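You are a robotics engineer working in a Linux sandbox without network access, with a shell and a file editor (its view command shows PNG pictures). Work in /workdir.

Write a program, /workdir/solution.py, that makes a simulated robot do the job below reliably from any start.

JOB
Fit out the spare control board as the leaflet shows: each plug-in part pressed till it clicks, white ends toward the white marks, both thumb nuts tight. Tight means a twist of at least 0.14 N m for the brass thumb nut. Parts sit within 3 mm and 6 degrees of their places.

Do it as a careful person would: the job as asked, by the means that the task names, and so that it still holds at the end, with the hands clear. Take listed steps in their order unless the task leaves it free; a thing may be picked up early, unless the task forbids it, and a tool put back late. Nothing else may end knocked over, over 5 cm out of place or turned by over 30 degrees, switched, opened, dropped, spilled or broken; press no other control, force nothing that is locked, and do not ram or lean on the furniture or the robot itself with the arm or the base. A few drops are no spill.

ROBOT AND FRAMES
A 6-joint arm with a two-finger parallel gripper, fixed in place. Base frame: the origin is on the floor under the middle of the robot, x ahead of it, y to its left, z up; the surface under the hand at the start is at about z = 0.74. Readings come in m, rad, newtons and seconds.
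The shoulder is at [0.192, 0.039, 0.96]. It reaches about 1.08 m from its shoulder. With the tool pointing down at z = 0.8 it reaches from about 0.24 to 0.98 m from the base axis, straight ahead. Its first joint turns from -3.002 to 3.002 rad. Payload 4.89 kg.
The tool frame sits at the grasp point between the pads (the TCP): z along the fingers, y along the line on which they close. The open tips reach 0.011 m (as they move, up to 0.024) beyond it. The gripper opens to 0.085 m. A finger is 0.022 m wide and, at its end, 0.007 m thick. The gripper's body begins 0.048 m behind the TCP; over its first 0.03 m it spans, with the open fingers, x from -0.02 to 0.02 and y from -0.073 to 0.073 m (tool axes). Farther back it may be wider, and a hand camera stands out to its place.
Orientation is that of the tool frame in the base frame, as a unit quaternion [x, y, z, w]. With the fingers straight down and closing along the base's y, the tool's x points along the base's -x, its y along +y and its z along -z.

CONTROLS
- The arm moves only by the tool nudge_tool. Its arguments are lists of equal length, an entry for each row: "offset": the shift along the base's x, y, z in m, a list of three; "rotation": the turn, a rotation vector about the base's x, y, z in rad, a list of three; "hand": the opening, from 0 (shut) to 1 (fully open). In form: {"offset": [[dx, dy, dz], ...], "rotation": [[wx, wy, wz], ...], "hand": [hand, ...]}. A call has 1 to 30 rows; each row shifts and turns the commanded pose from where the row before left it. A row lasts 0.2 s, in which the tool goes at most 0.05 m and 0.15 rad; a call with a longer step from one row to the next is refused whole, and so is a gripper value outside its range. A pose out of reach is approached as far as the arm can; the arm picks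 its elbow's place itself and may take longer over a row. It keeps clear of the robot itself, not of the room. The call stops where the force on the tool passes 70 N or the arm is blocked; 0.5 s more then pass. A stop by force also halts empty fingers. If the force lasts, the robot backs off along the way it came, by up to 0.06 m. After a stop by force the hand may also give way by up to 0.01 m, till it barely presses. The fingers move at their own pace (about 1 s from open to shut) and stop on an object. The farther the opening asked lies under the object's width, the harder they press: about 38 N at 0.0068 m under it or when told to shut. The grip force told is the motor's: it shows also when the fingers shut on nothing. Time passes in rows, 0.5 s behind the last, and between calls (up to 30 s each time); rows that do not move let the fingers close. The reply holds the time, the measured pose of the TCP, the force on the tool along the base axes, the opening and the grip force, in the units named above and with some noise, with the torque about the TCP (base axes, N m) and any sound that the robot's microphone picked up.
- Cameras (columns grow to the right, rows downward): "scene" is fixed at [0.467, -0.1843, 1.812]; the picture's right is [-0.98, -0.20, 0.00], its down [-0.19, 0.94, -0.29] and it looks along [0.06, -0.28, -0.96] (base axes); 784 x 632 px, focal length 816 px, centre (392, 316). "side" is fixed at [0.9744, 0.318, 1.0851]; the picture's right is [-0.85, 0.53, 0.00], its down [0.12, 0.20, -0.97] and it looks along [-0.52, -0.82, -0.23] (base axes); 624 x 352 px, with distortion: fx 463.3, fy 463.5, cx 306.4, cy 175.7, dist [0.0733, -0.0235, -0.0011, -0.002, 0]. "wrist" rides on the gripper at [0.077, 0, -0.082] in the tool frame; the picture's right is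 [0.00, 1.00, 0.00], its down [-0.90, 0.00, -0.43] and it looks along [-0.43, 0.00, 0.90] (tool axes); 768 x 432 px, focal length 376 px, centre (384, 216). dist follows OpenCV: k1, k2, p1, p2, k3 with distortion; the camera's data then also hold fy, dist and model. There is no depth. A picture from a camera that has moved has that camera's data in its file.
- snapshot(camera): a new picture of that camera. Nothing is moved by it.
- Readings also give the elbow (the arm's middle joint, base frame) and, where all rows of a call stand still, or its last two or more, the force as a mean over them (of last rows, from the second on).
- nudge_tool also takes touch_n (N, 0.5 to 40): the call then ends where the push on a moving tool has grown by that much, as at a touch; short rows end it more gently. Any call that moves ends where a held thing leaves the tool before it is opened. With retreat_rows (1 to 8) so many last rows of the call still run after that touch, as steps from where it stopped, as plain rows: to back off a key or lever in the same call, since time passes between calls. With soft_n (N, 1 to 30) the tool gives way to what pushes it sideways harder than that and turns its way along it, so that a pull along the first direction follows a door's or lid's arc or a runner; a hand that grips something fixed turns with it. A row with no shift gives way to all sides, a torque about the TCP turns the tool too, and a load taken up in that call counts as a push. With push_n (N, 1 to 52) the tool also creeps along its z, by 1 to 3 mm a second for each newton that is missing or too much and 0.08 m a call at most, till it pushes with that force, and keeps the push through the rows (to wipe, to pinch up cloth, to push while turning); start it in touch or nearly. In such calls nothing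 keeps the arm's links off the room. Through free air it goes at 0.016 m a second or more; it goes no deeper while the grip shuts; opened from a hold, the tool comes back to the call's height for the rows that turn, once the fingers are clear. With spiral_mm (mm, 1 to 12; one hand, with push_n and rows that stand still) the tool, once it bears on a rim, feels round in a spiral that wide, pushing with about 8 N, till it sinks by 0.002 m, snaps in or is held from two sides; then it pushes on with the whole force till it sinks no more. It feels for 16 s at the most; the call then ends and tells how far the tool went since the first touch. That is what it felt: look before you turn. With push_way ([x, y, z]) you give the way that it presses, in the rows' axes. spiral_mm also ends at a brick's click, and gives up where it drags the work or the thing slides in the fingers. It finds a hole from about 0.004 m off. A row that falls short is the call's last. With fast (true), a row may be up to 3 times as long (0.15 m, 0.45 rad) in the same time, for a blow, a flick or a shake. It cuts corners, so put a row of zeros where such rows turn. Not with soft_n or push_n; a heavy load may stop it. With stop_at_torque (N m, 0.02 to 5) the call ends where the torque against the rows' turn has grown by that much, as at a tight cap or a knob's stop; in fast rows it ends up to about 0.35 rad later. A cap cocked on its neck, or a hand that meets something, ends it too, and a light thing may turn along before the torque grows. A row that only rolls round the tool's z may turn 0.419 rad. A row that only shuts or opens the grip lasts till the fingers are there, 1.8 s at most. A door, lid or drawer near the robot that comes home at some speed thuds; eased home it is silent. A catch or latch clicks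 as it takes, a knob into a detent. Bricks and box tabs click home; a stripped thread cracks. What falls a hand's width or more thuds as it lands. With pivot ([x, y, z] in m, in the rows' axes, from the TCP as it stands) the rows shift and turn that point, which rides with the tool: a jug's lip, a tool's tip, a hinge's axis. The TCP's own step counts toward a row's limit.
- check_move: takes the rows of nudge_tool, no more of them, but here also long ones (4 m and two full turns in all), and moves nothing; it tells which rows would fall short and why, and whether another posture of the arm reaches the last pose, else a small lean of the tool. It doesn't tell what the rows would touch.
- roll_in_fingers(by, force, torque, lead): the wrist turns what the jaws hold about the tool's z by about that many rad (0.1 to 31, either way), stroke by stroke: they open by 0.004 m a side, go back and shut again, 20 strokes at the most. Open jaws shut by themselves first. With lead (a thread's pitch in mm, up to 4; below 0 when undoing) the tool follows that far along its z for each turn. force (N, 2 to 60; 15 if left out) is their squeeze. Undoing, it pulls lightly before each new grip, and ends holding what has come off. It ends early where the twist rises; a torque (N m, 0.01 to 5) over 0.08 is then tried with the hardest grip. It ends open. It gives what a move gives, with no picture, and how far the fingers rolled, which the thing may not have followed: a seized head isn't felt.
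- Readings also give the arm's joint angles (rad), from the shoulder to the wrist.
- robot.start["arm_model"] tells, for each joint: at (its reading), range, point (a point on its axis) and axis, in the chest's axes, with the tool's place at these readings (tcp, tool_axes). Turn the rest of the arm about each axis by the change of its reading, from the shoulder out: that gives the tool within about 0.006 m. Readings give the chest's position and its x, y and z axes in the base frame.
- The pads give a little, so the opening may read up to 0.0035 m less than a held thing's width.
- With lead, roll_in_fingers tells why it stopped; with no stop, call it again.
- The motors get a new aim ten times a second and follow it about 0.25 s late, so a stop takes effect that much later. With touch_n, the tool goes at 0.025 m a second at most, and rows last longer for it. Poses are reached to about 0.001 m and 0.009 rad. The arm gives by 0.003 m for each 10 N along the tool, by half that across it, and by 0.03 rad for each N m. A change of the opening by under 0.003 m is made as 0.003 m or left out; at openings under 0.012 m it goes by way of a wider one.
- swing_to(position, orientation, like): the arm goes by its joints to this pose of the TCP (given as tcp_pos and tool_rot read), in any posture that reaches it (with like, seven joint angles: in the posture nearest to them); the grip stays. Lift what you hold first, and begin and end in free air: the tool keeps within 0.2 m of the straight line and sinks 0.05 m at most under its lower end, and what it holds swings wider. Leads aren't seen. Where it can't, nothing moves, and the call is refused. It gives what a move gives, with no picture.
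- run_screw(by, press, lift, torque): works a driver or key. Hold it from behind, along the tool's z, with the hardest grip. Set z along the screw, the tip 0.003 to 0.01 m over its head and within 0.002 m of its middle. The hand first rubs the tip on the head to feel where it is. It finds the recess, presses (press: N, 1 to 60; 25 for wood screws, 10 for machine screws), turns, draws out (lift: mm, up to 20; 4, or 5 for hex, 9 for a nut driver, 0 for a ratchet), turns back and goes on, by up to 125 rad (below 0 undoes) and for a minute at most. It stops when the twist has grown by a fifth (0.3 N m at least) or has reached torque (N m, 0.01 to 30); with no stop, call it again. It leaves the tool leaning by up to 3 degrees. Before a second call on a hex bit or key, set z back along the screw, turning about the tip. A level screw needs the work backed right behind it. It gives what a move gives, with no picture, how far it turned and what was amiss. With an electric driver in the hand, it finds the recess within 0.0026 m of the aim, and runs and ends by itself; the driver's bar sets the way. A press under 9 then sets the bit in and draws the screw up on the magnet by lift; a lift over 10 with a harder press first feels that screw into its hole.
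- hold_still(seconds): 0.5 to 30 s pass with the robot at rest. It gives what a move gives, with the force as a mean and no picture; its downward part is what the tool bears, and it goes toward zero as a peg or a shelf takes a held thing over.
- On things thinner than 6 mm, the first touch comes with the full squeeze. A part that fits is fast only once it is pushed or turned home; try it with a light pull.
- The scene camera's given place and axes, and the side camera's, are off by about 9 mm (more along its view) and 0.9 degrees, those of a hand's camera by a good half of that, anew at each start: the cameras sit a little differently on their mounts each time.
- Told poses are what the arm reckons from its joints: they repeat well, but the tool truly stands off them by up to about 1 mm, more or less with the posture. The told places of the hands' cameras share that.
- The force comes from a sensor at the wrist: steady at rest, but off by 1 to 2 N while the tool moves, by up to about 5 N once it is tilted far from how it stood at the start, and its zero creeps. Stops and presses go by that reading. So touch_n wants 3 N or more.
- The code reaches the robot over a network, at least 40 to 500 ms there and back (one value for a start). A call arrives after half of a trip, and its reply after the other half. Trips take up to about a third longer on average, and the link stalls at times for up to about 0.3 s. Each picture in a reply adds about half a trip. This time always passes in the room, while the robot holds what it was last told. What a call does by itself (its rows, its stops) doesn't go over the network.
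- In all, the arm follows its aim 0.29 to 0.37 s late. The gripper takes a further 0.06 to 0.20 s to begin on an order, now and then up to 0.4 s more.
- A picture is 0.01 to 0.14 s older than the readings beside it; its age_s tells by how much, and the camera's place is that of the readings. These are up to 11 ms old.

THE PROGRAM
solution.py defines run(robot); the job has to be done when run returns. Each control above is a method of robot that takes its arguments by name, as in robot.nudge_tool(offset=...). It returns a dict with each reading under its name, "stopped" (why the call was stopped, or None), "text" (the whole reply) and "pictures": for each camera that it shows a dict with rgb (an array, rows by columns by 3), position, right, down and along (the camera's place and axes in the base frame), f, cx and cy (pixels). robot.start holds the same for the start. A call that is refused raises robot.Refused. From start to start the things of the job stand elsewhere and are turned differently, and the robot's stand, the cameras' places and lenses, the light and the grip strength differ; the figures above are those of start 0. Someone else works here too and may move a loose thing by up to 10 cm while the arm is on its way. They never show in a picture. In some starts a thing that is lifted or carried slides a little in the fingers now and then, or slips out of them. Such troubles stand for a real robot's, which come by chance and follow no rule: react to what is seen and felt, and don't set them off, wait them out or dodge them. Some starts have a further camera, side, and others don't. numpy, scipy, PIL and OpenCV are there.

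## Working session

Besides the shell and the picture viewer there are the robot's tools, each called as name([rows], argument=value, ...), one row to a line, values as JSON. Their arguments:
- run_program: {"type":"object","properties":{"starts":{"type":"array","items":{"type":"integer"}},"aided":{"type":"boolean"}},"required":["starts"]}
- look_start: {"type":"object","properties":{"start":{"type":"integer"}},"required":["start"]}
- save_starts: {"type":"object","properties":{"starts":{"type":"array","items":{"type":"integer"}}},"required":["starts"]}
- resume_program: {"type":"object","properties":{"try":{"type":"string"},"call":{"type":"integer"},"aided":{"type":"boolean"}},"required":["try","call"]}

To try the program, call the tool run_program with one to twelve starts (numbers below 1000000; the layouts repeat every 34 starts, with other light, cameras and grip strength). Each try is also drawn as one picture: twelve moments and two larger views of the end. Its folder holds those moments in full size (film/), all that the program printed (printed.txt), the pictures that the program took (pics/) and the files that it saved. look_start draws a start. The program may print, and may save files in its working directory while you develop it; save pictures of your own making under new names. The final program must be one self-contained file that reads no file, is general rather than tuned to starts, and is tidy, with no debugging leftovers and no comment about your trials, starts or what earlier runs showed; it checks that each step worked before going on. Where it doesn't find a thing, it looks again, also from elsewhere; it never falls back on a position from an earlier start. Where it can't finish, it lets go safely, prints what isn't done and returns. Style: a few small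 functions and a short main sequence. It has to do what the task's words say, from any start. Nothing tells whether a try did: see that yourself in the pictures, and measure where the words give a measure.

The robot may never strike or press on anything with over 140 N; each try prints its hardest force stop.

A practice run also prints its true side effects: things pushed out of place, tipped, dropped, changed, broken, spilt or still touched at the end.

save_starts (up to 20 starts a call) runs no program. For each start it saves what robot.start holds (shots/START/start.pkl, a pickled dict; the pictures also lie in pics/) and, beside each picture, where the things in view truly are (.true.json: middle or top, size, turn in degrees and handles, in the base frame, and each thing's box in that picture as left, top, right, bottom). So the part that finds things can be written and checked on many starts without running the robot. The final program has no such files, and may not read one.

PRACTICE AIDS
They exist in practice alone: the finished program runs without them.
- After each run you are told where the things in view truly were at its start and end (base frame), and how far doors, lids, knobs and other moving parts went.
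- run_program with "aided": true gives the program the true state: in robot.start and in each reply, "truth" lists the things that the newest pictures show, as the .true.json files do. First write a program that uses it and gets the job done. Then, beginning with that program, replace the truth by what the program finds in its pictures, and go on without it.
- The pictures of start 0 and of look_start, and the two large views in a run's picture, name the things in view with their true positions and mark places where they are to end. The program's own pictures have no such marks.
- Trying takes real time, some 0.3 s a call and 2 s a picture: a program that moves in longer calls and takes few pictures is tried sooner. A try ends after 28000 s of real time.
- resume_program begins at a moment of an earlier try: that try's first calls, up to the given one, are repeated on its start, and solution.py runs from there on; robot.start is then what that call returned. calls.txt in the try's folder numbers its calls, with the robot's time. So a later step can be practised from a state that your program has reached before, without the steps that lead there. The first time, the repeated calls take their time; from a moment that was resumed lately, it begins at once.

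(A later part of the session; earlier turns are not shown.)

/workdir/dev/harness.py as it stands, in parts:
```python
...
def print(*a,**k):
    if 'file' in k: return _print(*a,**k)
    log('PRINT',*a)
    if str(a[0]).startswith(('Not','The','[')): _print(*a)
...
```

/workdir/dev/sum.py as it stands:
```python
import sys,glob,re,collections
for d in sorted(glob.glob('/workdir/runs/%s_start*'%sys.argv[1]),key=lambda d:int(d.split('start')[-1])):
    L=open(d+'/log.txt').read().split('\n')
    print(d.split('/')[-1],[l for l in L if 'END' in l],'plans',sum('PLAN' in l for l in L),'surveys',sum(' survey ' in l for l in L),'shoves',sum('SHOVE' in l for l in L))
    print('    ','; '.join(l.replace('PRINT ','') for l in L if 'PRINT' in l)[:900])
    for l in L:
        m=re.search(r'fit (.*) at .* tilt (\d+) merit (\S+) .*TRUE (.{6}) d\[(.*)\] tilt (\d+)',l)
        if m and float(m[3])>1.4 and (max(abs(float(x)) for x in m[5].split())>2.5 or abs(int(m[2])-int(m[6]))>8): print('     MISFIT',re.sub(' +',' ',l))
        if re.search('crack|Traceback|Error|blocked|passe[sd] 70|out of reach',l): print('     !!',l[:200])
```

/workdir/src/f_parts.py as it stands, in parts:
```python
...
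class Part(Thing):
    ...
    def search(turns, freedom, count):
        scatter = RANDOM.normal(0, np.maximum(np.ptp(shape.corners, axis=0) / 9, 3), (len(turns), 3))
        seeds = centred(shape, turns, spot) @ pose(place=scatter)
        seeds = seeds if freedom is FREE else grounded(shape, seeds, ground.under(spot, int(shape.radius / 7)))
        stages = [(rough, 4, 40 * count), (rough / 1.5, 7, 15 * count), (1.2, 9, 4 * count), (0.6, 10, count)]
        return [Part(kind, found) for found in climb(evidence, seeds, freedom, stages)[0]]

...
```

run_program(starts=[132,124,122,121,128,131,130,103,104,106,107,108], aided=true)

```text
start 132: the program ran to its end; ended at 2070 s after 744 calls; force stops 0; side effects: none; picture: runs/036_start132/film.png
truly, at the start (base frame, m): vented hood middle [0.6, -0.023, 0.767], turned 14.0 degrees; stepper driver middle [0.425, 0.295, 0.748], turned -137.0 degrees; stepper driver middle [0.677, 0.448, 0.748], turned -96.0 degrees; stepper driver middle [0.882, 0.541, 0.748], turned 121.0 degrees; stepper driver middle [0.706, 0.346, 0.752], turned -25.0 degrees; processor module middle [0.38, 0.483, 0.748], turned 105.0 degrees; orange relay middle [0.452, 0.358, 0.748], turned 137.0 degrees; orange relay middle [0.723, 0.42, 0.748], turned 166.0 degrees; red fuse middle [0.659, 0.125, 0.742], turned 105.0 degrees; blue fuse middle [0.588, 0.043, 0.757], turned -78.0 degrees; yellow fuse middle [0.547, 0.127, 0.742], turned 137.0 degrees; brass thumb nut middle [0.449, 0.049, 0.747], turned 1.0 degrees; brass thumb nut middle [0.436, 0.183, 0.747], turned -89.0 degrees; module holder middle [0.602, 0.53, 0.747], turned -90.0 degrees
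truly, at the end (base frame, m): vented hood middle [0.649, 0.29, 0.789], turned -90.0 degrees; stepper driver middle [0.649, 0.347, 0.768], turned -90.0 degrees; stepper driver middle [0.649, 0.271, 0.768], turned -90.0 degrees; stepper driver middle [0.649, 0.233, 0.768], turned -90.0 degrees; stepper driver middle [0.649, 0.309, 0.768], turned -90.0 degrees; processor module middle [0.573, 0.37, 0.763], turned -90.0 degrees; orange relay middle [0.573, 0.312, 0.77], turned 91.0 degrees; orange relay middle [0.573, 0.272, 0.77], turned 90.0 degrees; red fuse middle [0.573, 0.234, 0.764], turned -90.0 degrees; blue fuse middle [0.573, 0.207, 0.764], turned 90.0 degrees; yellow fuse middle [0.573, 0.18, 0.764], turned -90.0 degrees; brass thumb nut middle [0.649, 0.195, 0.803], turned 125.0 degrees; brass thumb nut middle [0.649, 0.385, 0.803], turned 3.0 degrees; control board leaflet middle [0.868, 0.273, 0.873], turned -92.0 degrees; fuse and hood holder middle [0.593, 0.005, 0.756], turned -76.0 degrees; module holder middle [0.602, 0.53, 0.747], turned -90.0 degrees
truly, parts that move: light switch rocker turns from -7 (shut) to 7 (open) degrees: 7 at the start, 7 to 7 on the way, 7 at the end
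The board is fitted out.

start 124: the program ran to its end; ended at 1787 s after 691 calls; force stops 0; side effects: none; picture: runs/036_start124/film.png
truly, at the start (base frame, m): vented hood middle [0.481, 0.053, 0.767], turned -17.0 degrees; stepper driver middle [0.843, 0.543, 0.748], turned -147.0 degrees; stepper driver middle [0.426, 0.36, 0.748], turned -112.0 degrees; stepper driver middle [0.661, 0.639, 0.748], turned -109.0 degrees; stepper driver middle [0.514, 0.441, 0.748], turned 158.0 degrees; processor module middle [0.339, 0.462, 0.748], turned -37.0 degrees; orange relay middle [0.413, 0.275, 0.748], turned 75.0 degrees; orange relay middle [0.732, 0.423, 0.748], turned 109.0 degrees; red fuse middle [0.735, 0.222, 0.742], turned -169.0 degrees; blue fuse middle [0.437, -0.056, 0.742], turned 32.0 degrees; yellow fuse middle [0.74, 0.179, 0.742], turned -80.0 degrees; brass thumb nut middle [0.633, 0.327, 0.762], turned -140.0 degrees; brass thumb nut middle [0.41, 0.22, 0.747], turned 170.0 degrees; module holder middle [0.602, 0.53, 0.747], turned -90.0 degrees; fuse and hood holder middle [0.489, 0.081, 0.756], turned -107.0 degrees
truly, at the end (base frame, m): vented hood middle [0.649, 0.29, 0.789], turned -90.0 degrees; stepper driver middle [0.649, 0.233, 0.768], turned -90.0 degrees; stepper driver middle [0.649, 0.309, 0.768], turned -90.0 degrees; stepper driver middle [0.649, 0.271, 0.768], turned -90.0 degrees; stepper driver middle [0.649, 0.347, 0.768], turned -90.0 degrees; processor module middle [0.573, 0.37, 0.764], turned -89.0 degrees; orange relay middle [0.573, 0.271, 0.769], turned -90.0 degrees; orange relay middle [0.573, 0.312, 0.769], turned 91.0 degrees; red fuse middle [0.573, 0.234, 0.764], turned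 -90.0 degrees; blue fuse middle [0.573, 0.207, 0.764], turned -90.0 degrees; yellow fuse middle [0.573, 0.18, 0.764], turned -90.0 degrees; brass thumb nut middle [0.649, 0.195, 0.803], turned -119.0 degrees; brass thumb nut middle [0.649, 0.385, 0.803], turned 168.0 degrees; control board leaflet middle [0.876, 0.29, 0.873], turned -90.0 degrees; fuse and hood holder middle [0.489, 0.081, 0.756], turned -107.0 degrees; module holder middle [0.602, 0.53, 0.747], turned -90.0 degrees
truly, parts that move: light switch rocker turns from -7 (shut) to 7 (open) degrees: 7 at the start, 7 to 7 on the way, 7 at the end
The board is fitted out.

start 122: the program ran to its end; ended at 1981 s after 779 calls; force stops 0; side effects: none; picture: runs/036_start122/film.png
truly, at the start (base frame, m): vented hood middle [0.605, 0.02, 0.767], turned 1.0 degrees; stepper driver middle [0.401, 0.546, 0.748], turned 27.0 degrees; stepper driver middle [0.732, 0.302, 0.748], turned -59.0 degrees; stepper driver middle [0.738, 0.37, 0.748], turned 140.0 degrees; stepper driver middle [0.71, 0.418, 0.748], turned 50.0 degrees; processor module middle [0.592, 0.658, 0.748], turned 21.0 degrees; orange relay middle [0.407, 0.462, 0.748], turned -24.0 degrees; orange relay middle [0.747, 0.508, 0.748], turned -97.0 degrees; red fuse middle [0.726, 0.156, 0.742], turned 63.0 degrees; blue fuse middle [0.687, 0.153, 0.751], turned -90.0 degrees; yellow fuse middle [0.628, 0.15, 0.748], turned -86.0 degrees; brass thumb nut middle [0.543, 0.217, 0.759], turned -22.0 degrees; brass thumb nut middle [0.582, -0.043, 0.747], turned 66.0 degrees; fuse and hood holder middle [0.605, 0.049, 0.756], turned -89.0 degrees; bar towel middle [0.743, -0.212, 0.76], its own corners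 [[0.703, -0.095, 0.741], [0.785, -0.171, 0.741], [0.737, -0.301, 0.741], [0.626, -0.248, 0.743]], 27% lying open
truly, at the end (base frame, m): vented hood middle [0.649, 0.291, 0.789], turned -90.0 degrees; stepper driver middle [0.649, 0.347, 0.768], turned -90.0 degrees; stepper driver middle [0.649, 0.271, 0.768], turned -90.0 degrees; stepper driver middle [0.649, 0.309, 0.768], turned -90.0 degrees; stepper driver middle [0.649, 0.233, 0.768], turned -91.0 degrees; processor module middle [0.573, 0.37, 0.764], turned -91.0 degrees; orange relay middle [0.573, 0.312, 0.769], turned 89.0 degrees; orange relay middle [0.573, 0.272, 0.769], turned 90.0 degrees; red fuse middle [0.573, 0.234, 0.764], turned -90.0 degrees; blue fuse middle [0.573, 0.207, 0.764], turned -90.0 degrees; yellow fuse middle [0.573, 0.18, 0.764], turned -90.0 degrees; brass thumb nut middle [0.649, 0.385, 0.803], turned 79.0 degrees; brass thumb nut middle [0.649, 0.195, 0.803], turned -136.0 degrees; fuse and hood holder middle [0.605, 0.049, 0.756], turned -89.0 degrees; control board leaflet middle [0.879, 0.304, 0.873], turned -91.0 degrees; bar towel middle [0.743, -0.212, 0.76], its own corners [[0.703, -0.095, 0.741], [0.785, -0.171, 0.741], [0.737, -0.301, 0.741], [0.626, -0.248, 0.743]], 27% lying open
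The board is fitted out.

start 121: the program ran to its end; ended at 2289 s after 861 calls; force stops 0; side effects: none; picture: runs/036_start121/film.png
truly, at the start (base frame, m): vented hood middle [0.63, 0.019, 0.767], turned -3.0 degrees; stepper driver middle [0.427, 0.463, 0.748], turned 30.0 degrees; stepper driver middle [0.441, 0.342, 0.748], turned -72.0 degrees; stepper driver middle [0.445, 0.252, 0.748], turned -92.0 degrees; stepper driver middle [0.577, 0.445, 0.753], turned 78.0 degrees; processor module middle [0.438, 0.6, 0.748], turned 26.0 degrees; orange relay middle [0.726, 0.429, 0.748], turned -150.0 degrees; orange relay middle [0.367, 0.476, 0.748], turned -73.0 degrees; red fuse middle [0.489, 0.256, 0.742], turned 116.0 degrees; blue fuse middle [0.706, 0.169, 0.742], turned -94.0 degrees; yellow fuse middle [0.487, 0.189, 0.742], turned 4.0 degrees; brass thumb nut middle [0.614, 0.244, 0.759], turned -149.0 degrees; brass thumb nut middle [0.695, 0.117, 0.751], turned -32.0 degrees; fuse and hood holder middle [0.632, 0.048, 0.756], turned -93.0 degrees
truly, at the end (base frame, m): vented hood middle [0.649, 0.29, 0.789], turned -90.0 degrees; stepper driver middle [0.649, 0.233, 0.768], turned -89.0 degrees; stepper driver middle [0.649, 0.271, 0.768], turned -90.0 degrees; stepper driver middle [0.649, 0.347, 0.768], turned -89.0 degrees; stepper driver middle [0.649, 0.309, 0.768], turned -89.0 degrees; processor module middle [0.573, 0.37, 0.763], turned -90.0 degrees; orange relay middle [0.573, 0.311, 0.77], turned 91.0 degrees; orange relay middle [0.573, 0.271, 0.77], turned -89.0 degrees; red fuse middle [0.573, 0.234, 0.764], turned -90.0 degrees; blue fuse middle [0.573, 0.207, 0.764], turned -90.0 degrees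; yellow fuse middle [0.573, 0.18, 0.764], turned -90.0 degrees; brass thumb nut middle [0.649, 0.195, 0.803], turned 93.0 degrees; brass thumb nut middle [0.649, 0.385, 0.803], turned 175.0 degrees; fuse and hood holder middle [0.632, 0.048, 0.756], turned -93.0 degrees; control board leaflet middle [0.876, 0.29, 0.873], turned -90.0 degrees; module holder middle [0.602, 0.53, 0.747], turned -90.0 degrees
truly, parts that move: light switch rocker turns from -7 (shut) to 7 (open) degrees: 7 at the start, 7 to 7 on the way, 7 at the end
The board is fitted out.

start 128: the program ran to its end; ended at 1729 s after 642 calls; force stops 0; side effects: none; picture: runs/036_start128/film.png
truly, at the start (base frame, m): vented hood middle [0.569, 0.032, 0.767], turned 0.0 degrees; stepper driver middle [0.449, 0.315, 0.748], turned -122.0 degrees; stepper driver middle [0.622, 0.698, 0.748], turned -75.0 degrees; stepper driver middle [0.473, 0.466, 0.748], turned 48.0 degrees; stepper driver middle [0.721, 0.386, 0.748], turned 53.0 degrees; processor module middle [0.595, 0.507, 0.748], turned 108.0 degrees; orange relay middle [0.402, 0.627, 0.748], turned 168.0 degrees; orange relay middle [0.769, 0.654, 0.748], turned 44.0 degrees; red fuse middle [0.443, 0.364, 0.742], turned -151.0 degrees; blue fuse middle [0.719, 0.238, 0.742], turned 92.0 degrees; yellow fuse middle [0.555, 0.2, 0.749], turned -96.0 degrees; brass thumb nut middle [0.491, 0.228, 0.747], turned -4.0 degrees; brass thumb nut middle [0.708, 0.288, 0.747], turned -8.0 degrees; fuse and hood holder middle [0.569, 0.061, 0.756], turned -90.0 degrees
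truly, at the end (base frame, m): vented hood middle [0.649, 0.34, 0.789], turned -90.0 degrees; stepper driver middle [0.649, 0.397, 0.768], turned -90.0 degrees; stepper driver middle [0.649, 0.283, 0.768], turned -90.0 degrees; stepper driver middle [0.649, 0.321, 0.768], turned -90.0 degrees; stepper driver middle [0.649, 0.359, 0.768], turned -90.0 degrees; processor module middle [0.573, 0.42, 0.763], turned -89.0 degrees; orange relay middle [0.572, 0.362, 0.769], turned -90.0 degrees; orange relay middle [0.573, 0.322, 0.769], turned -90.0 degrees; red fuse middle [0.573, 0.284, 0.764], turned -90.0 degrees; blue fuse middle [0.573, 0.257, 0.764], turned -90.0 degrees; yellow fuse middle [0.573, 0.23, 0.764], turned -90.0 degrees; brass thumb nut middle [0.649, 0.245, 0.803], turned -107.0 degrees; brass thumb nut middle [0.649, 0.435, 0.803], turned -113.0 degrees; control board leaflet middle [0.858, 0.361, 0.873], turned -91.0 degrees; fuse and hood holder middle [0.569, 0.061, 0.756], turned -90.0 degrees; module holder middle [0.602, 0.58, 0.747], turned -90.0 degrees
truly, parts that move: light switch rocker turns from -7 (shut) to 7 (open) degrees: 7 at the start, 7 to 7 on the way, 7 at the end
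The board is fitted out.

start 131: the program ran to its end; ended at 2412 s after 852 calls; force stops 0; side effects: none; picture: runs/036_start131/film.png
truly, at the start (base frame, m): vented hood middle [0.595, 0.043, 0.767], turned -1.0 degrees; stepper driver middle [0.678, 0.696, 0.748], turned 48.0 degrees; stepper driver middle [0.403, 0.588, 0.748], turned 116.0 degrees; stepper driver middle [0.74, 0.44, 0.748], turned -165.0 degrees; stepper driver middle [0.582, 0.695, 0.748], turned 9.0 degrees; processor module middle [0.294, 0.429, 0.748], turned 174.0 degrees; orange relay middle [0.353, 0.405, 0.748], turned 118.0 degrees; orange relay middle [0.707, 0.647, 0.748], turned -173.0 degrees; red fuse middle [0.644, -0.038, 0.742], turned 103.0 degrees; blue fuse middle [0.802, 0.053, 0.742], turned -35.0 degrees; yellow fuse middle [0.603, 0.205, 0.752], turned -90.0 degrees; brass thumb nut middle [0.417, 0.142, 0.747], turned -21.0 degrees; brass thumb nut middle [0.474, 0.333, 0.747], turned 32.0 degrees; fuse and hood holder middle [0.595, 0.072, 0.756], turned -91.0 degrees; control board leaflet middle [0.876, 0.34, 0.873], turned -90.0 degrees
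truly, at the end (base frame, m): vented hood middle [0.649, 0.339, 0.789], turned -90.0 degrees; stepper driver middle [0.649, 0.359, 0.768], turned -90.0 degrees; stepper driver middle [0.649, 0.32, 0.768], turned -89.0 degrees; stepper driver middle [0.649, 0.397, 0.768], turned -90.0 degrees; stepper driver middle [0.649, 0.283, 0.768], turned -89.0 degrees; processor module middle [0.573, 0.42, 0.764], turned -90.0 degrees; orange relay middle [0.573, 0.361, 0.77], turned 90.0 degrees; orange relay middle [0.573, 0.321, 0.77], turned -89.0 degrees; red fuse middle [0.573, 0.284, 0.764], turned -90.0 degrees; blue fuse middle [0.573, 0.257, 0.764], turned -90.0 degrees; yellow fuse middle [0.573, 0.23, 0.764], turned -90.0 degrees; brass thumb nut middle [0.649, 0.245, 0.803], turned -64.0 degrees; brass thumb nut middle [0.649, 0.435, 0.803], turned -136.0 degrees; fuse and hood holder middle [0.595, 0.072, 0.756], turned -91.0 degrees; control board leaflet middle [0.876, 0.34, 0.873], turned -90.0 degrees; module holder middle [0.602, 0.58, 0.747], turned -90.0 degrees
truly, parts that move: light switch rocker turns from -7 (shut) to 7 (open) degrees: 7 at the start, 7 to 7 on the way, 7 at the end
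The board is fitted out.

start 130: the program ran to its end; ended at 1788 s after 695 calls; force stops 1, the hardest at 70 N; side effects: none; picture: runs/036_start130/film.png
truly, at the start (base frame, m): vented hood middle [0.602, 0.068, 0.767], turned -17.0 degrees; stepper driver middle [0.55, 0.748, 0.748], turned -146.0 degrees; stepper driver middle [0.398, 0.36, 0.748], turned -122.0 degrees; stepper driver middle [0.7, 0.723, 0.748], turned 109.0 degrees; stepper driver middle [0.453, 0.436, 0.748], turned 10.0 degrees; processor module middle [0.363, 0.535, 0.748], turned 101.0 degrees; orange relay middle [0.641, 0.734, 0.748], turned 173.0 degrees; orange relay middle [0.425, 0.693, 0.748], turned -99.0 degrees; red fuse middle [0.503, 0.282, 0.742], turned 157.0 degrees; blue fuse middle [0.446, 0.155, 0.742], turned -178.0 degrees; yellow fuse middle [0.49, 0.481, 0.742], turned 90.0 degrees; brass thumb nut middle [0.459, 0.227, 0.747], turned 155.0 degrees; brass thumb nut middle [0.719, 0.287, 0.747], turned 109.0 degrees; fuse and hood holder middle [0.611, 0.096, 0.756], turned -107.0 degrees; module holder middle [0.602, 0.58, 0.747], turned -90.0 degrees
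truly, at the end (base frame, m): vented hood middle [0.649, 0.34, 0.789], turned 90.0 degrees; stepper driver middle [0.649, 0.397, 0.768], turned -90.0 degrees; stepper driver middle [0.649, 0.321, 0.768], turned -90.0 degrees; stepper driver middle [0.649, 0.283, 0.768], turned -90.0 degrees; stepper driver middle [0.649, 0.359, 0.768], turned -90.0 degrees; processor module middle [0.573, 0.42, 0.764], turned -90.0 degrees; orange relay middle [0.572, 0.322, 0.769], turned 89.0 degrees; orange relay middle [0.573, 0.362, 0.769], turned 89.0 degrees; red fuse middle [0.573, 0.284, 0.764], turned -90.0 degrees; blue fuse middle [0.573, 0.257, 0.764], turned -90.0 degrees; yellow fuse middle [0.573, 0.23, 0.764], turned -90.0 degrees; brass thumb nut middle [0.649, 0.245, 0.803], turned 51.0 degrees; brass thumb nut middle [0.649, 0.435, 0.803], turned 12.0 degrees; fuse and hood holder middle [0.611, 0.096, 0.756], turned -107.0 degrees; control board leaflet middle [0.858, 0.352, 0.873], turned -90.0 degrees; module holder middle [0.602, 0.58, 0.747], turned -90.0 degrees
truly, parts that move: light switch rocker turns from -7 (shut) to 7 (open) degrees: 7 at the start, 7 to 7 on the way, 7 at the end
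The board is fitted out.

start 103: the program ran to its end; ended at 2074 s after 845 calls; force stops 0; side effects: none; picture: runs/036_start103/film.png
truly, at the start (base frame, m): vented hood middle [0.798, -0.478, 0.767], turned 0.0 degrees; stepper driver middle [0.925, -0.028, 0.748], turned 63.0 degrees; stepper driver middle [0.856, 0.227, 0.748], turned -104.0 degrees; stepper driver middle [0.936, -0.144, 0.748], turned -151.0 degrees; stepper driver middle [0.696, -0.008, 0.748], turned -161.0 degrees; processor module middle [0.628, -0.04, 0.748], turned 123.0 degrees; orange relay middle [0.913, 0.175, 0.748], turned -39.0 degrees; orange relay middle [0.768, 0.182, 0.748], turned -61.0 degrees; red fuse middle [0.925, -0.198, 0.742], turned -167.0 degrees; blue fuse middle [0.588, -0.16, 0.742], turned -166.0 degrees; yellow fuse middle [0.669, -0.142, 0.742], turned -1.0 degrees; brass thumb nut middle [0.642, -0.406, 0.747], turned 149.0 degrees; brass thumb nut middle [0.688, -0.3, 0.747], turned 54.0 degrees
truly, at the end (base frame, m): vented hood middle [0.849, -0.16, 0.789], turned 90.0 degrees; stepper driver middle [0.849, -0.179, 0.768], turned -90.0 degrees; stepper driver middle [0.849, -0.217, 0.768], turned -89.0 degrees; stepper driver middle [0.849, -0.141, 0.768], turned -90.0 degrees; stepper driver middle [0.849, -0.103, 0.768], turned -90.0 degrees; processor module middle [0.773, -0.08, 0.764], turned -90.0 degrees; orange relay middle [0.773, -0.178, 0.769], turned 91.0 degrees; orange relay middle [0.773, -0.138, 0.769], turned 91.0 degrees; red fuse middle [0.773, -0.216, 0.764], turned 90.0 degrees; blue fuse middle [0.773, -0.243, 0.764], turned -90.0 degrees; yellow fuse middle [0.773, -0.27, 0.764], turned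 -89.0 degrees; brass thumb nut middle [0.849, -0.255, 0.803], turned -54.0 degrees; brass thumb nut middle [0.849, -0.065, 0.803], turned 53.0 degrees; fuse and hood holder middle [0.798, -0.449, 0.756], turned -90.0 degrees; control board leaflet middle [1.078, -0.099, 0.873], turned -89.0 degrees; module holder middle [0.802, 0.08, 0.747], turned -90.0 degrees
truly, parts that move: light switch rocker turns from -7 (shut) to 7 (open) degrees: 7 at the start, 7 to 7 on the way, 7 at the end
The board is fitted out.

start 104: the program ran to its end; ended at 2189 s after 776 calls; force stops 0; side effects: none; picture: runs/036_start104/film.png
truly, at the start (base frame, m): vented hood middle [0.602, 0.065, 0.767], turned 3.0 degrees; stepper driver middle [0.768, 0.632, 0.748], turned 150.0 degrees; stepper driver middle [0.75, 0.577, 0.748], turned 24.0 degrees; stepper driver middle [0.71, 0.373, 0.75], turned 31.0 degrees; stepper driver middle [0.354, 0.462, 0.748], turned 171.0 degrees; processor module middle [0.557, 0.739, 0.748], turned -179.0 degrees; orange relay middle [0.365, 0.355, 0.748], turned -171.0 degrees; orange relay middle [0.734, 0.515, 0.748], turned -115.0 degrees; red fuse middle [0.546, 0.215, 0.742], turned 3.0 degrees; blue fuse middle [0.413, 0.495, 0.742], turned -125.0 degrees; yellow fuse middle [0.747, 0.35, 0.742], turned 153.0 degrees; brass thumb nut middle [0.74, 0.296, 0.747], turned -38.0 degrees; brass thumb nut middle [0.598, 0.408, 0.759], turned -48.0 degrees
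truly, at the end (base frame, m): vented hood middle [0.65, 0.39, 0.789], turned -90.0 degrees; stepper driver middle [0.649, 0.333, 0.768], turned -91.0 degrees; stepper driver middle [0.649, 0.371, 0.768], turned -91.0 degrees; stepper driver middle [0.649, 0.409, 0.768], turned -90.0 degrees; stepper driver middle [0.649, 0.447, 0.768], turned -90.0 degrees; processor module middle [0.573, 0.47, 0.764], turned -90.0 degrees; orange relay middle [0.573, 0.371, 0.769], turned 90.0 degrees; orange relay middle [0.573, 0.412, 0.769], turned 89.0 degrees; red fuse middle [0.573, 0.334, 0.764], turned -91.0 degrees; blue fuse middle [0.573, 0.307, 0.764], turned -91.0 degrees; yellow fuse middle [0.573, 0.28, 0.764], turned -91.0 degrees; brass thumb nut middle [0.649, 0.485, 0.803], turned 73.0 degrees; brass thumb nut middle [0.649, 0.295, 0.803], turned 164.0 degrees; control board leaflet middle [0.876, 0.39, 0.873], turned -90.0 degrees; fuse and hood holder middle [0.601, 0.094, 0.756], turned -87.0 degrees; module holder middle [0.602, 0.63, 0.747], turned -90.0 degrees
truly, parts that move: light switch rocker turns from -7 (shut) to 7 (open) degrees: 7 at the start, 7 to 7 on the way, 7 at the end
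The board is fitted out.

start 106: the program ran to its end; ended at 3729 s after 1335 calls; force stops 0; side effects: none; picture: runs/036_start106/film.png
truly, at the start (base frame, m): vented hood middle [0.564, 0.017, 0.767], turned -3.0 degrees; stepper driver middle [0.43, 0.39, 0.748], turned -67.0 degrees; stepper driver middle [0.615, 0.516, 0.751], turned 84.0 degrees; stepper driver middle [0.483, 0.462, 0.748], turned 152.0 degrees; stepper driver middle [0.79, 0.508, 0.748], turned -1.0 degrees; processor module middle [0.407, 0.593, 0.748], turned -93.0 degrees; orange relay middle [0.601, 0.697, 0.748], turned 75.0 degrees; orange relay middle [0.364, 0.399, 0.748], turned -132.0 degrees; red fuse middle [0.505, 0.256, 0.742], turned -169.0 degrees; blue fuse middle [0.56, 0.164, 0.742], turned 171.0 degrees; yellow fuse middle [0.514, 0.17, 0.742], turned -29.0 degrees; brass thumb nut middle [0.452, 0.307, 0.747], turned -75.0 degrees; brass thumb nut middle [0.443, 0.158, 0.747], turned -61.0 degrees; fuse and hood holder middle [0.566, 0.046, 0.756], turned -93.0 degrees; bar towel middle [0.743, -0.162, 0.76], its own corners [[0.703, -0.045, 0.741], [0.785, -0.121, 0.741], [0.737, -0.251, 0.741], [0.626, -0.198, 0.743]], 27% lying open
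truly, at the end (base frame, m): vented hood middle [0.649, 0.34, 0.789], turned -90.0 degrees; stepper driver middle [0.649, 0.283, 0.768], turned -89.0 degrees; stepper driver middle [0.649, 0.397, 0.768], turned -90.0 degrees; stepper driver middle [0.649, 0.321, 0.768], turned -90.0 degrees; stepper driver middle [0.649, 0.359, 0.768], turned -90.0 degrees; processor module middle [0.573, 0.42, 0.764], turned -90.0 degrees; orange relay middle [0.573, 0.322, 0.769], turned 90.0 degrees; orange relay middle [0.573, 0.362, 0.769], turned 90.0 degrees; red fuse middle [0.573, 0.284, 0.764], turned -90.0 degrees; blue fuse middle [0.573, 0.257, 0.764], turned -90.0 degrees; yellow fuse middle [0.573, 0.23, 0.764], turned -90.0 degrees; brass thumb nut middle [0.649, 0.435, 0.803], turned 109.0 degrees; brass thumb nut middle [0.649, 0.245, 0.803], turned 107.0 degrees; control board leaflet middle [0.863, 0.256, 0.873], turned -95.0 degrees; fuse and hood holder middle [0.566, 0.046, 0.756], turned -93.0 degrees; module holder middle [0.602, 0.58, 0.747], turned -90.0 degrees
truly, parts that move: light switch rocker turns from -7 (shut) to 7 (open) degrees: 7 at the start, 7 to 7 on the way, 7 at the end
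The board is fitted out.

start 107: the program ran to its end; ended at 2184 s after 802 calls; force stops 0; side effects: none; picture: runs/036_start107/film.png
truly, at the start (base frame, m): vented hood middle [0.686, 0.054, 0.767], turned -6.0 degrees; stepper driver middle [0.904, 0.55, 0.748], turned 91.0 degrees; stepper driver middle [0.612, 0.509, 0.748], turned -170.0 degrees; stepper driver middle [0.536, 0.416, 0.748], turned 34.0 degrees; stepper driver middle [0.768, 0.678, 0.748], turned 100.0 degrees; processor module middle [0.62, 0.379, 0.748], turned 93.0 degrees; orange relay middle [0.71, 0.686, 0.748], turned -155.0 degrees; orange relay middle [0.556, 0.629, 0.748], turned -99.0 degrees; red fuse middle [0.901, 0.385, 0.742], turned -25.0 degrees; blue fuse middle [0.854, 0.405, 0.742], turned -167.0 degrees; yellow fuse middle [0.873, 0.21, 0.742], turned -122.0 degrees; brass thumb nut middle [0.896, 0.123, 0.747], turned -79.0 degrees; brass thumb nut middle [0.627, 0.324, 0.747], turned -113.0 degrees; fuse and hood holder middle [0.689, 0.083, 0.756], turned -96.0 degrees; bar towel middle [0.893, -0.162, 0.76], its own corners [[0.853, -0.045, 0.741], [0.935, -0.121, 0.741], [0.887, -0.251, 0.741], [0.776, -0.198, 0.743]], 27% lying open
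truly, at the end (base frame, m): vented hood middle [0.799, 0.34, 0.789], turned -90.0 degrees; stepper driver middle [0.798, 0.283, 0.769], turned -89.0 degrees; stepper driver middle [0.799, 0.397, 0.768], turned -91.0 degrees; stepper driver middle [0.799, 0.359, 0.768], turned -90.0 degrees; stepper driver middle [0.799, 0.321, 0.768], turned -91.0 degrees; processor module middle [0.723, 0.42, 0.764], turned -90.0 degrees; orange relay middle [0.723, 0.362, 0.769], turned 90.0 degrees; orange relay middle [0.723, 0.322, 0.769], turned -90.0 degrees; red fuse middle [0.723, 0.284, 0.764], turned -90.0 degrees; blue fuse middle [0.723, 0.257, 0.764], turned -90.0 degrees; yellow fuse middle [0.723, 0.23, 0.764], turned -91.0 degrees; brass thumb nut middle [0.799, 0.245, 0.803], turned -129.0 degrees; brass thumb nut middle [0.799, 0.435, 0.803], turned 100.0 degrees; fuse and hood holder middle [0.689, 0.083, 0.756], turned -96.0 degrees; control board leaflet middle [1.034, 0.382, 0.873], turned -90.0 degrees; module holder middle [0.752, 0.58, 0.747], turned -90.0 degrees
The board is fitted out.

start 108: the program ran to its end; ended at 1607 s after 626 calls; force stops 0; side effects: none; picture: runs/036_start108/film.png
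truly, at the start (base frame, m): vented hood middle [0.787, -0.119, 0.767], turned 5.0 degrees; stepper driver middle [0.612, 0.298, 0.748], turned 50.0 degrees; stepper driver middle [0.543, 0.415, 0.748], turned -111.0 degrees; stepper driver middle [0.855, 0.234, 0.752], turned -1.0 degrees; stepper driver middle [0.634, 0.152, 0.748], turned 29.0 degrees; processor module middle [0.728, 0.573, 0.748], turned -55.0 degrees; orange relay middle [0.58, 0.249, 0.748], turned -28.0 degrees; orange relay middle [0.563, 0.315, 0.748], turned 86.0 degrees; red fuse middle [0.496, 0.132, 0.742], turned -67.0 degrees; blue fuse middle [0.831, 0.018, 0.742], turned 80.0 degrees; yellow fuse middle [0.941, -0.012, 0.742], turned 34.0 degrees; brass thumb nut middle [0.705, 0.192, 0.759], turned -36.0 degrees; brass thumb nut middle [0.59, -0.081, 0.747], turned -60.0 degrees; module holder middle [0.752, 0.43, 0.747], turned -90.0 degrees; fuse and hood holder middle [0.785, -0.09, 0.756], turned -85.0 degrees
truly, at the end (base frame, m): vented hood middle [0.799, 0.19, 0.789], turned -90.0 degrees; stepper driver middle [0.799, 0.171, 0.768], turned -90.0 degrees; stepper driver middle [0.799, 0.133, 0.768], turned -90.0 degrees; stepper driver middle [0.799, 0.209, 0.768], turned -90.0 degrees; stepper driver middle [0.799, 0.247, 0.768], turned -90.0 degrees; processor module middle [0.723, 0.27, 0.763], turned -90.0 degrees; orange relay middle [0.723, 0.212, 0.769], turned 90.0 degrees; orange relay middle [0.723, 0.171, 0.77], turned 90.0 degrees; red fuse middle [0.723, 0.134, 0.764], turned -90.0 degrees; blue fuse middle [0.723, 0.107, 0.764], turned -90.0 degrees; yellow fuse middle [0.723, 0.08, 0.764], turned -90.0 degrees; brass thumb nut middle [0.799, 0.285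, 0.803], turned -77.0 degrees; brass thumb nut middle [0.799, 0.095, 0.803], turned 145.0 degrees; fuse and hood holder middle [0.785, -0.09, 0.756], turned -85.0 degrees; control board leaflet middle [0.999, 0.25, 0.873], turned -93.0 degrees; module holder middle [0.752, 0.43, 0.747], turned -90.0 degrees
truly, parts that move: light switch rocker turns from -7 (shut) to 7 (open) degrees: 7 at the start, 7 to 7 on the way, 7 at the end
The board is fitted out.
```

```bash
cd /workdir; sort -n tmp/mem.log | tail -1; python3 dev/sum.py 036
```

```text
3474
036_start103 ['[845] END cpu 173 real 1397 rss 476'] plans 28 surveys 4 shoves 0
     [186] stepper driver: it was lost on the way; [227] stepper driver: it was lost on the way; [278] stepper driver: it was lost on the way; [477] stepper driver: it has slid in the fingers; [622] red fuse: it was lost on the way; [845] The board is fitted out.
036_start104 ['[776] END cpu 153 real 1380 rss 471'] plans 26 surveys 1 shoves 0
     [776] The board is fitted out.
036_start106 ['[1335] END cpu 250 real 1950 rss 473'] plans 24 surveys 11 shoves 0
     [921] stepper driver: it did not come up; [1133] relay: it has slid in the fingers; [1335] The board is fitted out.
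036_start107 ['[802] END cpu 162 real 1366 rss 463'] plans 31 surveys 1 shoves 0
     [172] stepper driver: it did not click; [308] stepper driver: it did not click; [332] stepper driver: it has slid in the fingers; [802] The board is fitted out.
036_start108 ['[626] END cpu 137 real 1175 rss 469'] plans 22 surveys 1 shoves 0
     [626] The board is fitted out.
036_start121 ['[861] END cpu 160 real 1470 rss 466'] plans 30 surveys 3 shoves 0
     [145] thumb nut: it was lost on the way; [166] stepper driver: it does not lie where it did; [396] processor: it did not click; [540] red fuse: the fingers met something; [824] thumb nut: it did not come up; [861] The board is fitted out.
036_start122 ['[779] END cpu 155 real 1348 rss 468'] plans 26 surveys 2 shoves 0
     [779] The board is fitted out.
036_start124 ['[691] END cpu 150 real 1251 rss 475'] plans 26 surveys 1 shoves 1
     [691] The board is fitted out.
036_start128 ['[642] END cpu 141 real 1187 rss 467'] plans 23 surveys 1 shoves 0
     [463] blue fuse: the jaws did not close on it squarely; [642] The board is fitted out.
036_start130 ['[695] END cpu 144 real 1241 rss 473'] plans 23 surveys 2 shoves 0
     [695] The board is fitted out.
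036_start131 ['[852] END cpu 162 real 1561 rss 472'] plans 29 surveys 3 shoves 0
     [380] processor: it does not lie where it did; [497] relay: it was lost on the way; [810] thumb nut: it is not on the stud; [852] The board is fitted out.
036_start132 ['[744] END cpu 149 real 1316 rss 474'] plans 24 surveys 2 shoves 0
     [430] processor: it did not click; [744] The board is fitted out.
```

```bash
cd /workdir; grep -n -B7 -A6 -E "70|passed|exceed" runs/036_start130/log.txt | grep -B7 -A6 -iE "stopped.*(70|limit|force)" | cut -c1-210 | head -40; echo; grep -E "survey|fixtures|cloths|stock|fit stepper|PRINT|NO " runs/036_start106/log.txt | sed 's/  */ /g' | cut -c1-125 | head -70
```

```text
166-[496]   track 0.5 shift [ 0.3 -0.4  0.1] TRUE orange d[ 0.2 -0.3 -0.1] tilt 2
167-[496] PLAN red fuse [  59. -103.    2.] tilt 87 pick -3 w19+4 -> -3 +12 rest87 [  -2. -205.] tip [ 1.  -0.   6.5]
168-[498]   track 0.4 shift [0.3 0.1 0.1] TRUE red fu d[-0.7 -0.4 -0.2] tilt 87
169-[502]   close_in True miss [-0.2  0.6  0.6] 0.2 deg
170-[503]   grip w 19.1 F [-0.9 -0.7  0. ]
171-[506]   track 0.4 shift [-0.3  0.2  0.2] TRUE red fu d[-0.1 -0.6  0.4] tilt 88
172-[508]   close_in True miss [0.8 0.2 0.1] 0.1 deg
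173:[509]     nudge_tool stopped in row 6: the force on the tool passed its limit at 70 N (the readings are from after the stop) F [-1.2 -0.5  2. ] w 0.0
174-[518]   fit red fuse at [ -15.  -218.1    2.2] tilt 87 merit 4.12 off 6 TRUE red fu d[-0.1  0.2 -0.2] tilt 87
175-[518] PLAN red fuse [ -15. -218.    2.] tilt 87 pick +66 w19+12 -> -20 +12 SEAT [ 56. -34.] tip [-8.5  0.  10.8]
176-[521]   track 0.3 shift [0.2 0.2 0.1] TRUE red fu d[-0.3  0.  -0.3] tilt 87
177-[524]   close_in True miss [ 0.4 -0.6 -0.1] 0.5 deg
178-[525]     nudge_tool stopped in row 7: touch F [-1.1 -0.9  1.7] w 30.7
179-[527]   grip w 19.1 F [-1.  -0.9  0.7]

[48] survey 15 0
[54] fixtures [([74.0, 163.0], -5), ([-240.0, -6.0], 0), ([294.0, -40.0], -3)] cpu 36
[54] cloths [(array([396., 54., 0.]), array([520., 206., 80.]))]
[118] fit stepper driver at [-168.6 181.6 8.4] tilt 96 merit 3.16 off 3 TRUE steppe d[-0.5 0.3 -0.7] tilt 96
[124] fit stepper driver at [ -48.7 -177.5 8.4] tilt 96 merit 3.13 off 5 TRUE steppe d[-0. 0.2 -0.3] tilt 96
[130] fit stepper driver at [-120.2 -125. 8.4] tilt 95 merit 3.43 off 2 TRUE steppe d[-0.8 0.3 -0.5] tilt 96
[137] fit stepper driver at [-176.1 6.4 11.6] tilt 93 merit 1.13 off 13 TRUE steppe d[ 0.2 0.5 -0.9] tilt 94
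[144] fit stepper driver at [281.6 -83. 26.8] tilt 179 merit 0.51 off 21 TRUE vented d[41.8 42.1 1.3] tilt 0
[151] fit stepper driver at [287.5 46.8 26.8] tilt 179 merit 0.48 off 18 TRUE vented d[ 35.9 -87.7 1.3] tilt 0
[157] fit stepper driver at [292.8 0.4 24.2] tilt 117 merit 0.10 off 21 TRUE vented d[ 30.6 -41.3 3.9] tilt 0
[163] fit stepper driver at [280.3 -42.1 26.8] tilt 179 merit 0.45 off 19 TRUE vented d[43.1 1.1 1.3] tilt 0
[193] survey 15 25
[200] fit stepper driver at [289.7 28. 24.2] tilt 117 merit 0.27 off 9 TRUE vented d[ 33.7 -68.9 3.9] tilt 0
[206] fit stepper driver at [ 235.7 -120. 26.8] tilt 0 merit -0.50 off 23 TRUE brass d[-52.4 -42.9 -19.1] tilt 0
[208] inspect NO stepper driver [ 222. -136. 7.]
[210] inspect NO stepper driver [562. 274. 7.]
[216] fit stepper driver at [514.3 36. 8.4] tilt 96 merit -0.26 off 8 TRUE vented d[-190.9 -76.9 19.7] tilt 0
[218] inspect NO stepper driver [230. -66. 7.]
[220] inspect NO stepper driver [232. 64. 7.]
[222] inspect NO stepper driver [388. 114. 7.]
[269] survey 24 0
[277] fit stepper driver at [288.3 -61.1 20.9] tilt 164 merit -0.23 off 8 TRUE vented d[35.1 20.2 7.2] tilt 0
[278] inspect NO stepper driver [-24. 336. 7.]
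[284] fit stepper driver at [477.4 238.6 12.8] tilt 179 merit -0.33 off 9 TRUE vented d[-154. -279.5 15.3] tilt 0
[290] fit stepper driver at [ 336.2 -154.5 20.9] tilt 146 merit -0.82 off 4 TRUE vented d[-12.8 113.6 7.2] tilt 0
[296] fit stepper driver at [-129.5 187.3 10.4] tilt 92 merit -0.67 off 20 TRUE steppe d[-39.5 -5.4 -2.8] tilt 96
[302] fit stepper driver at [-250.5 126. 12.8] tilt 0 merit -0.55 off 10 TRUE steppe d[81.5 56. -5.2] tilt 96
[304] inspect NO stepper driver [-138. -24. 7.]
[306] inspect NO stepper driver [-138. 20. 7.]
[306] stock 12 cpu 112 real 727 rss 473
[336] survey 15 12
[343] fit stepper driver at [ 341.4 -154.4 11.9] tilt 154 merit -0.92 off 9 TRUE vented d[-18. 113.5 16.2] tilt 0
[345] inspect NO stepper driver [418. 216. 7.]
[353] fit stepper driver at [-251.9 121.5 12.5] tilt 179 merit -0.33 off 8 TRUE steppe d[82.9 60.4 -4.8] tilt 96
[360] fit stepper driver at [ 12.4 -152.1 13.1] tilt 179 merit -0.67 off 10 TRUE brass d[21.8 -2.7 -5.7] tilt 0
[366] fit stepper driver at [-75.1 93.6 20.5] tilt 117 merit -0.83 off 26 TRUE steppe d[-93.9 88.3 -12.9] tilt 96
[372] fit stepper driver at [ -9.3 100.9 11. ] tilt 92 merit -0.88 off 19 TRUE steppe d[-159.7 81. -3.4] tilt 96
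[378] fit stepper driver at [ 351.1 -118.6 28.1] tilt 179 merit -0.23 off 10 TRUE vented d[-27.8 77.6 0. ] tilt 0
[384] fit stepper driver at [294.7 -86. 48.8] tilt 179 merit -0.16 off 29 TRUE vented d[ 28.6 45.1 -20.7] tilt 0
[414] survey 15 25
[416] inspect NO stepper driver [250. 32. 21.]
[422] fit stepper driver at [ 159.5 -164. 12.4] tilt 179 merit -0.67 off 12 TRUE brass d[23.7 1.1 -4.7] tilt 0
[424] inspect NO stepper driver [588. 298. 7.]
[430] fit stepper driver at [ 82.8 -100.7 16.1] tilt 0 merit -1.05 off 15 TRUE red fu d[ 2. -0.8 -13.6] tilt 87
[432] inspect NO stepper driver [-126. 342. 7.]
[435] inspect NO stepper driver [ 588. -404. 7.]
[442] fit stepper driver at [-176.4 6.3 12. ] tilt 92 merit 1.29 off 12 TRUE steppe d[ 0.5 0.6 -1.3] tilt 94
[449] fit stepper driver at [-64.2 85. 22.9] tilt 180 merit -0.70 off 18 TRUE steppe d[-111.7 -78.2 -12.2] tilt 94
[496] survey 24 0
[504] fit stepper driver at [324.9 -65.3 29.1] tilt 179 merit -0.67 off 26 TRUE vented d[-1.5 24.4 -1. ] tilt 0
[511] fit stepper driver at [354.8 -26.8 28.4] tilt 179 merit -0.64 off 10 TRUE vented d[-31.4 -14.1 -0.3] tilt 0
[513] inspect NO stepper driver [354. 10. 21.]
[519] fit stepper driver at [-4.8 94.4 20.2] tilt 117 merit -0.93 off 28 TRUE steppe d[-164.2 87.6 -12.6] tilt 96
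[522] inspect NO stepper driver [264. 342. 7.]
[525] inspect NO stepper driver [56. 90. 7.]
[531] fit stepper driver at [323.4 -2.2 47.9] tilt 179 merit -0.24 off 10 TRUE vented d[ -0. -38.8 -19.8] tilt 0
[537] fit stepper driver at [325.7 -19. 43.5] tilt 96 merit -0.30 off 13 TRUE vented d[ -2.3 -21.9 -15.4] tilt 0
[560] fit stepper driver at [-160.4 -271. 12.8] tilt 0 merit 3.69 off 10 TRUE steppe d[0.3 0. 0. ] tilt 0
[568] survey 4 0
[574] fit stepper driver at [49.7 98. 12.8] tilt 0 merit -0.53 off 30 TRUE blue f d[ 126.8 -143.9 -10.1] tilt 87
[580] fit stepper driver at [ -80.6 -252.7 11.2] tilt 92 merit -0.84 off 15 TRUE orange d[23.4 9.3 -3.1] tilt 90
[586] fit stepper driver at [ 71.5 -93.8 12.3] tilt 179 merit -0.96 off 8 TRUE red fu d[13.3 -7.6 -9.8] tilt 87
[588] inspect NO stepper driver [-40. 38. 19.]
[594] fit stepper driver at [-19.1 91.2 18.6] tilt 96 merit -0.64 off 13 TRUE steppe d[-149.9 90.7 -11. ] tilt 96
[596] inspect NO stepper driver [-2. 38. 19.]
[598] inspect NO stepper driver [ 38. -36. 19.]
[605] fit stepper driver at [18. 41.8 13.1] tilt 179 merit -0.34 off 15 TRUE red fu d[ 66.9 -143.3 -10.6] tilt 87
[635] survey 15 0
[642] fit stepper driver at [-147.9 -6.4 12.2] tilt 0 merit -1.04 off 19 TRUE steppe d[-28. 13.3 -1.5] tilt 94
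[644] inspect NO stepper driver [-300. -114. 7.]
```

```bash
cd /workdir; cat > /tmp/m.py <<'E'
import glob,re,collections
T=collections.defaultdict(list);F=collections.defaultdict(list)
for f in glob.glob('/workdir/runs/029*/log.txt')+glob.glob('/workdir/runs/03*/log.txt'):
    for l in open(f):
        m=re.search(r'\[(\d+)\]\s+fit (.*) at .* tilt (\d+) merit (\S+) .*TRUE (.{6}) d\[(.*)\] tilt (\d+)',l)
        if m:
            d=max(abs(float(x)) for x in m[6].split()); k=m[2].split()[-1]
            same=m[5][:4] in {'driver':['step'],'processor':['proc'],'relay':['oran'],'fuse':[m[2][:4]],'hood':['vent'],'nut':['bras']}[k]
            (T if d<4 and same else F)[k].append((float(m[4]),f.split('/')[-2][2:].replace('_start','/')+':'+m[1]))
for k in T: print(k,len(T[k]),'lowest true',sorted(T[k])[:5],'\n     false',len(F[k]),sorted(F[k])[::-1][:5])
E
python3 /tmp/m.py; grep -E "^\[(8[0-9][0-9]|9[0-5].)\]" runs/036_start106/log.txt | grep -E "survey|PLAN|PINCH|PRINT|grip|merit [1-9]" | sed 's/  */ /g' | cut -c1-140; python3 - <<'E'
import cv2,numpy as np,glob
cv2.imwrite('/workdir/tmp/a.png',np.vstack([cv2.resize(cv2.imread('/workdir/runs/036_start106/ov/%04d_fit.jpg'%n),None,fx=1.5,fy=1.5) for n in (137,442)]))
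E
```

```text
processor 26 lowest true [(3.59, '6/128:67'), (3.65, '6/104:67'), (3.65, '6/121:66'), (3.7, '5/110:66'), (3.77, '6/122:66')] 
     false 3 [(0.75, '9/25:68'), (0.08, '9/25:78'), (-0.58, '6/131:388')]
relay 115 lowest true [(2.61, '5/110:80'), (2.88, '5/110:615'), (3.01, '9/29:79'), (3.13, '6/124:449'), (3.14, '9/32:525')] 
     false 4 [(-0.31, '6/122:80'), (-0.42, '6/130:82'), (-0.9, '9/22:424'), (-1.38, '6/122:86')]
nut 113 lowest true [(2.78, '9/32:91'), (3.36, '6/121:86'), (3.38, '5/127:765'), (3.59, '6/121:164'), (3.59, '6/124:93')] 
     false 1 [(-0.58, '5/117:623')]
fuse 138 lowest true [(1.02, '9/28:658'), (1.61, '9/29:114'), (1.89, '6/132:103'), (2.33, '6/122:113'), (2.43, '6/131:111')] 
     false 2 [(1.05, '9/28:597'), (-0.26, '9/28:672')]
driver 290 lowest true [(1.13, '6/106:137'), (1.29, '6/106:442'), (2.14, '6/103:297'), (2.2, '6/106:846'), (2.29, '5/127:414')] 
     false 64 [(0.8, '5/127:400'), (0.54, '5/127:420'), (0.51, '6/106:144'), (0.49, '2/25:500'), (0.48, '6/106:151')]
hood 45 lowest true [(2.48, '5/110:809'), (2.53, '5/117:586'), (2.55, '6/104:722'), (2.59, '6/130:642'), (2.66, '6/106:1282')] 
     false 1 [(2.87, '9/22:60')]
[806] fit stepper driver at [-101.3 -151.1 12.8] tilt 0 merit 3.55 off 9 TRUE steppe d[-0.5 0.4 0.1] tilt 0
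[814] survey 4 0
[846] fit stepper driver at [-176.1 6.6 12. ] tilt 93 merit 2.20 off 11 TRUE steppe d[ 0.2 0.3 -1.3] tilt 94
[846] PLAN stepper driver [-176. 7. 12.] tilt 93 pick -3 w17+12 -> -2 +12 rest92 [ -40. -143.] tip [ 0. -3. 6.3]
[854] grip w 16.5 F [ 1.2 1.3 -0.4]
[869] fit stepper driver at [ -39. -129.6 11.4] tilt 93 merit 3.14 off 15 TRUE steppe d[-0. 0.3 -0.3] tilt 94
[869] PLAN stepper driver [ -39. -130. 11.] tilt 93 pick +53 w17+12 -> -40 +12 rest0 [ -40. -130.] tip [0. 1. 8.2]
[877] grip w 16.5 F [ 1.5 2.4 -1.1]
[892] fit stepper driver at [ -39.4 -131.2 12.8] tilt 0 merit 3.23 off 7 TRUE steppe d[ 0.4 -0.1 0.3] tilt 0
[892] PLAN stepper driver [ -39. -131. 13.] tilt 0 pick +0 w23+12 -> +0 +12 SEAT [-57. 42.] tip [-0. 0. 7.9]
[900] grip w 22.7 F [1.4 1.9 0.6]
[911] PLAN stepper driver [-169. 182. 8.] tilt 96 pick +4 w23+12 -> +3 +12 rest96 [ -51. -124.] tip [-7. -0. 4.5]
[920] grip w 22.7 F [1.1 1.8 0.3]
[921] PRINT stepper driver: it did not come up
[932] fit stepper driver at [-168.4 181.6 8.4] tilt 96 merit 3.11 off 4 TRUE steppe d[ 0.4 0.3 -0.7] tilt 96
[932] PLAN stepper driver [-168. 182. 8.] tilt 96 pick +3 w23+12 -> +3 +12 rest96 [ -51. -124.] tip [-7. -0. 4.5]
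[940] grip w 22.7 F [1. 1.6 0.4]
[956] fit stepper driver at [ -41.4 -129.6 8.4] tilt 96 merit 3.67 off 4 TRUE steppe d[-0.6 -0.6 -0.3] tilt 96
[956] PLAN stepper driver [ -41. -130. 8.] tilt 96 pick +56 w23+12 -> -40 +12 rest0 [ -40. -130.] tip [2.3 0. 7.4]
```

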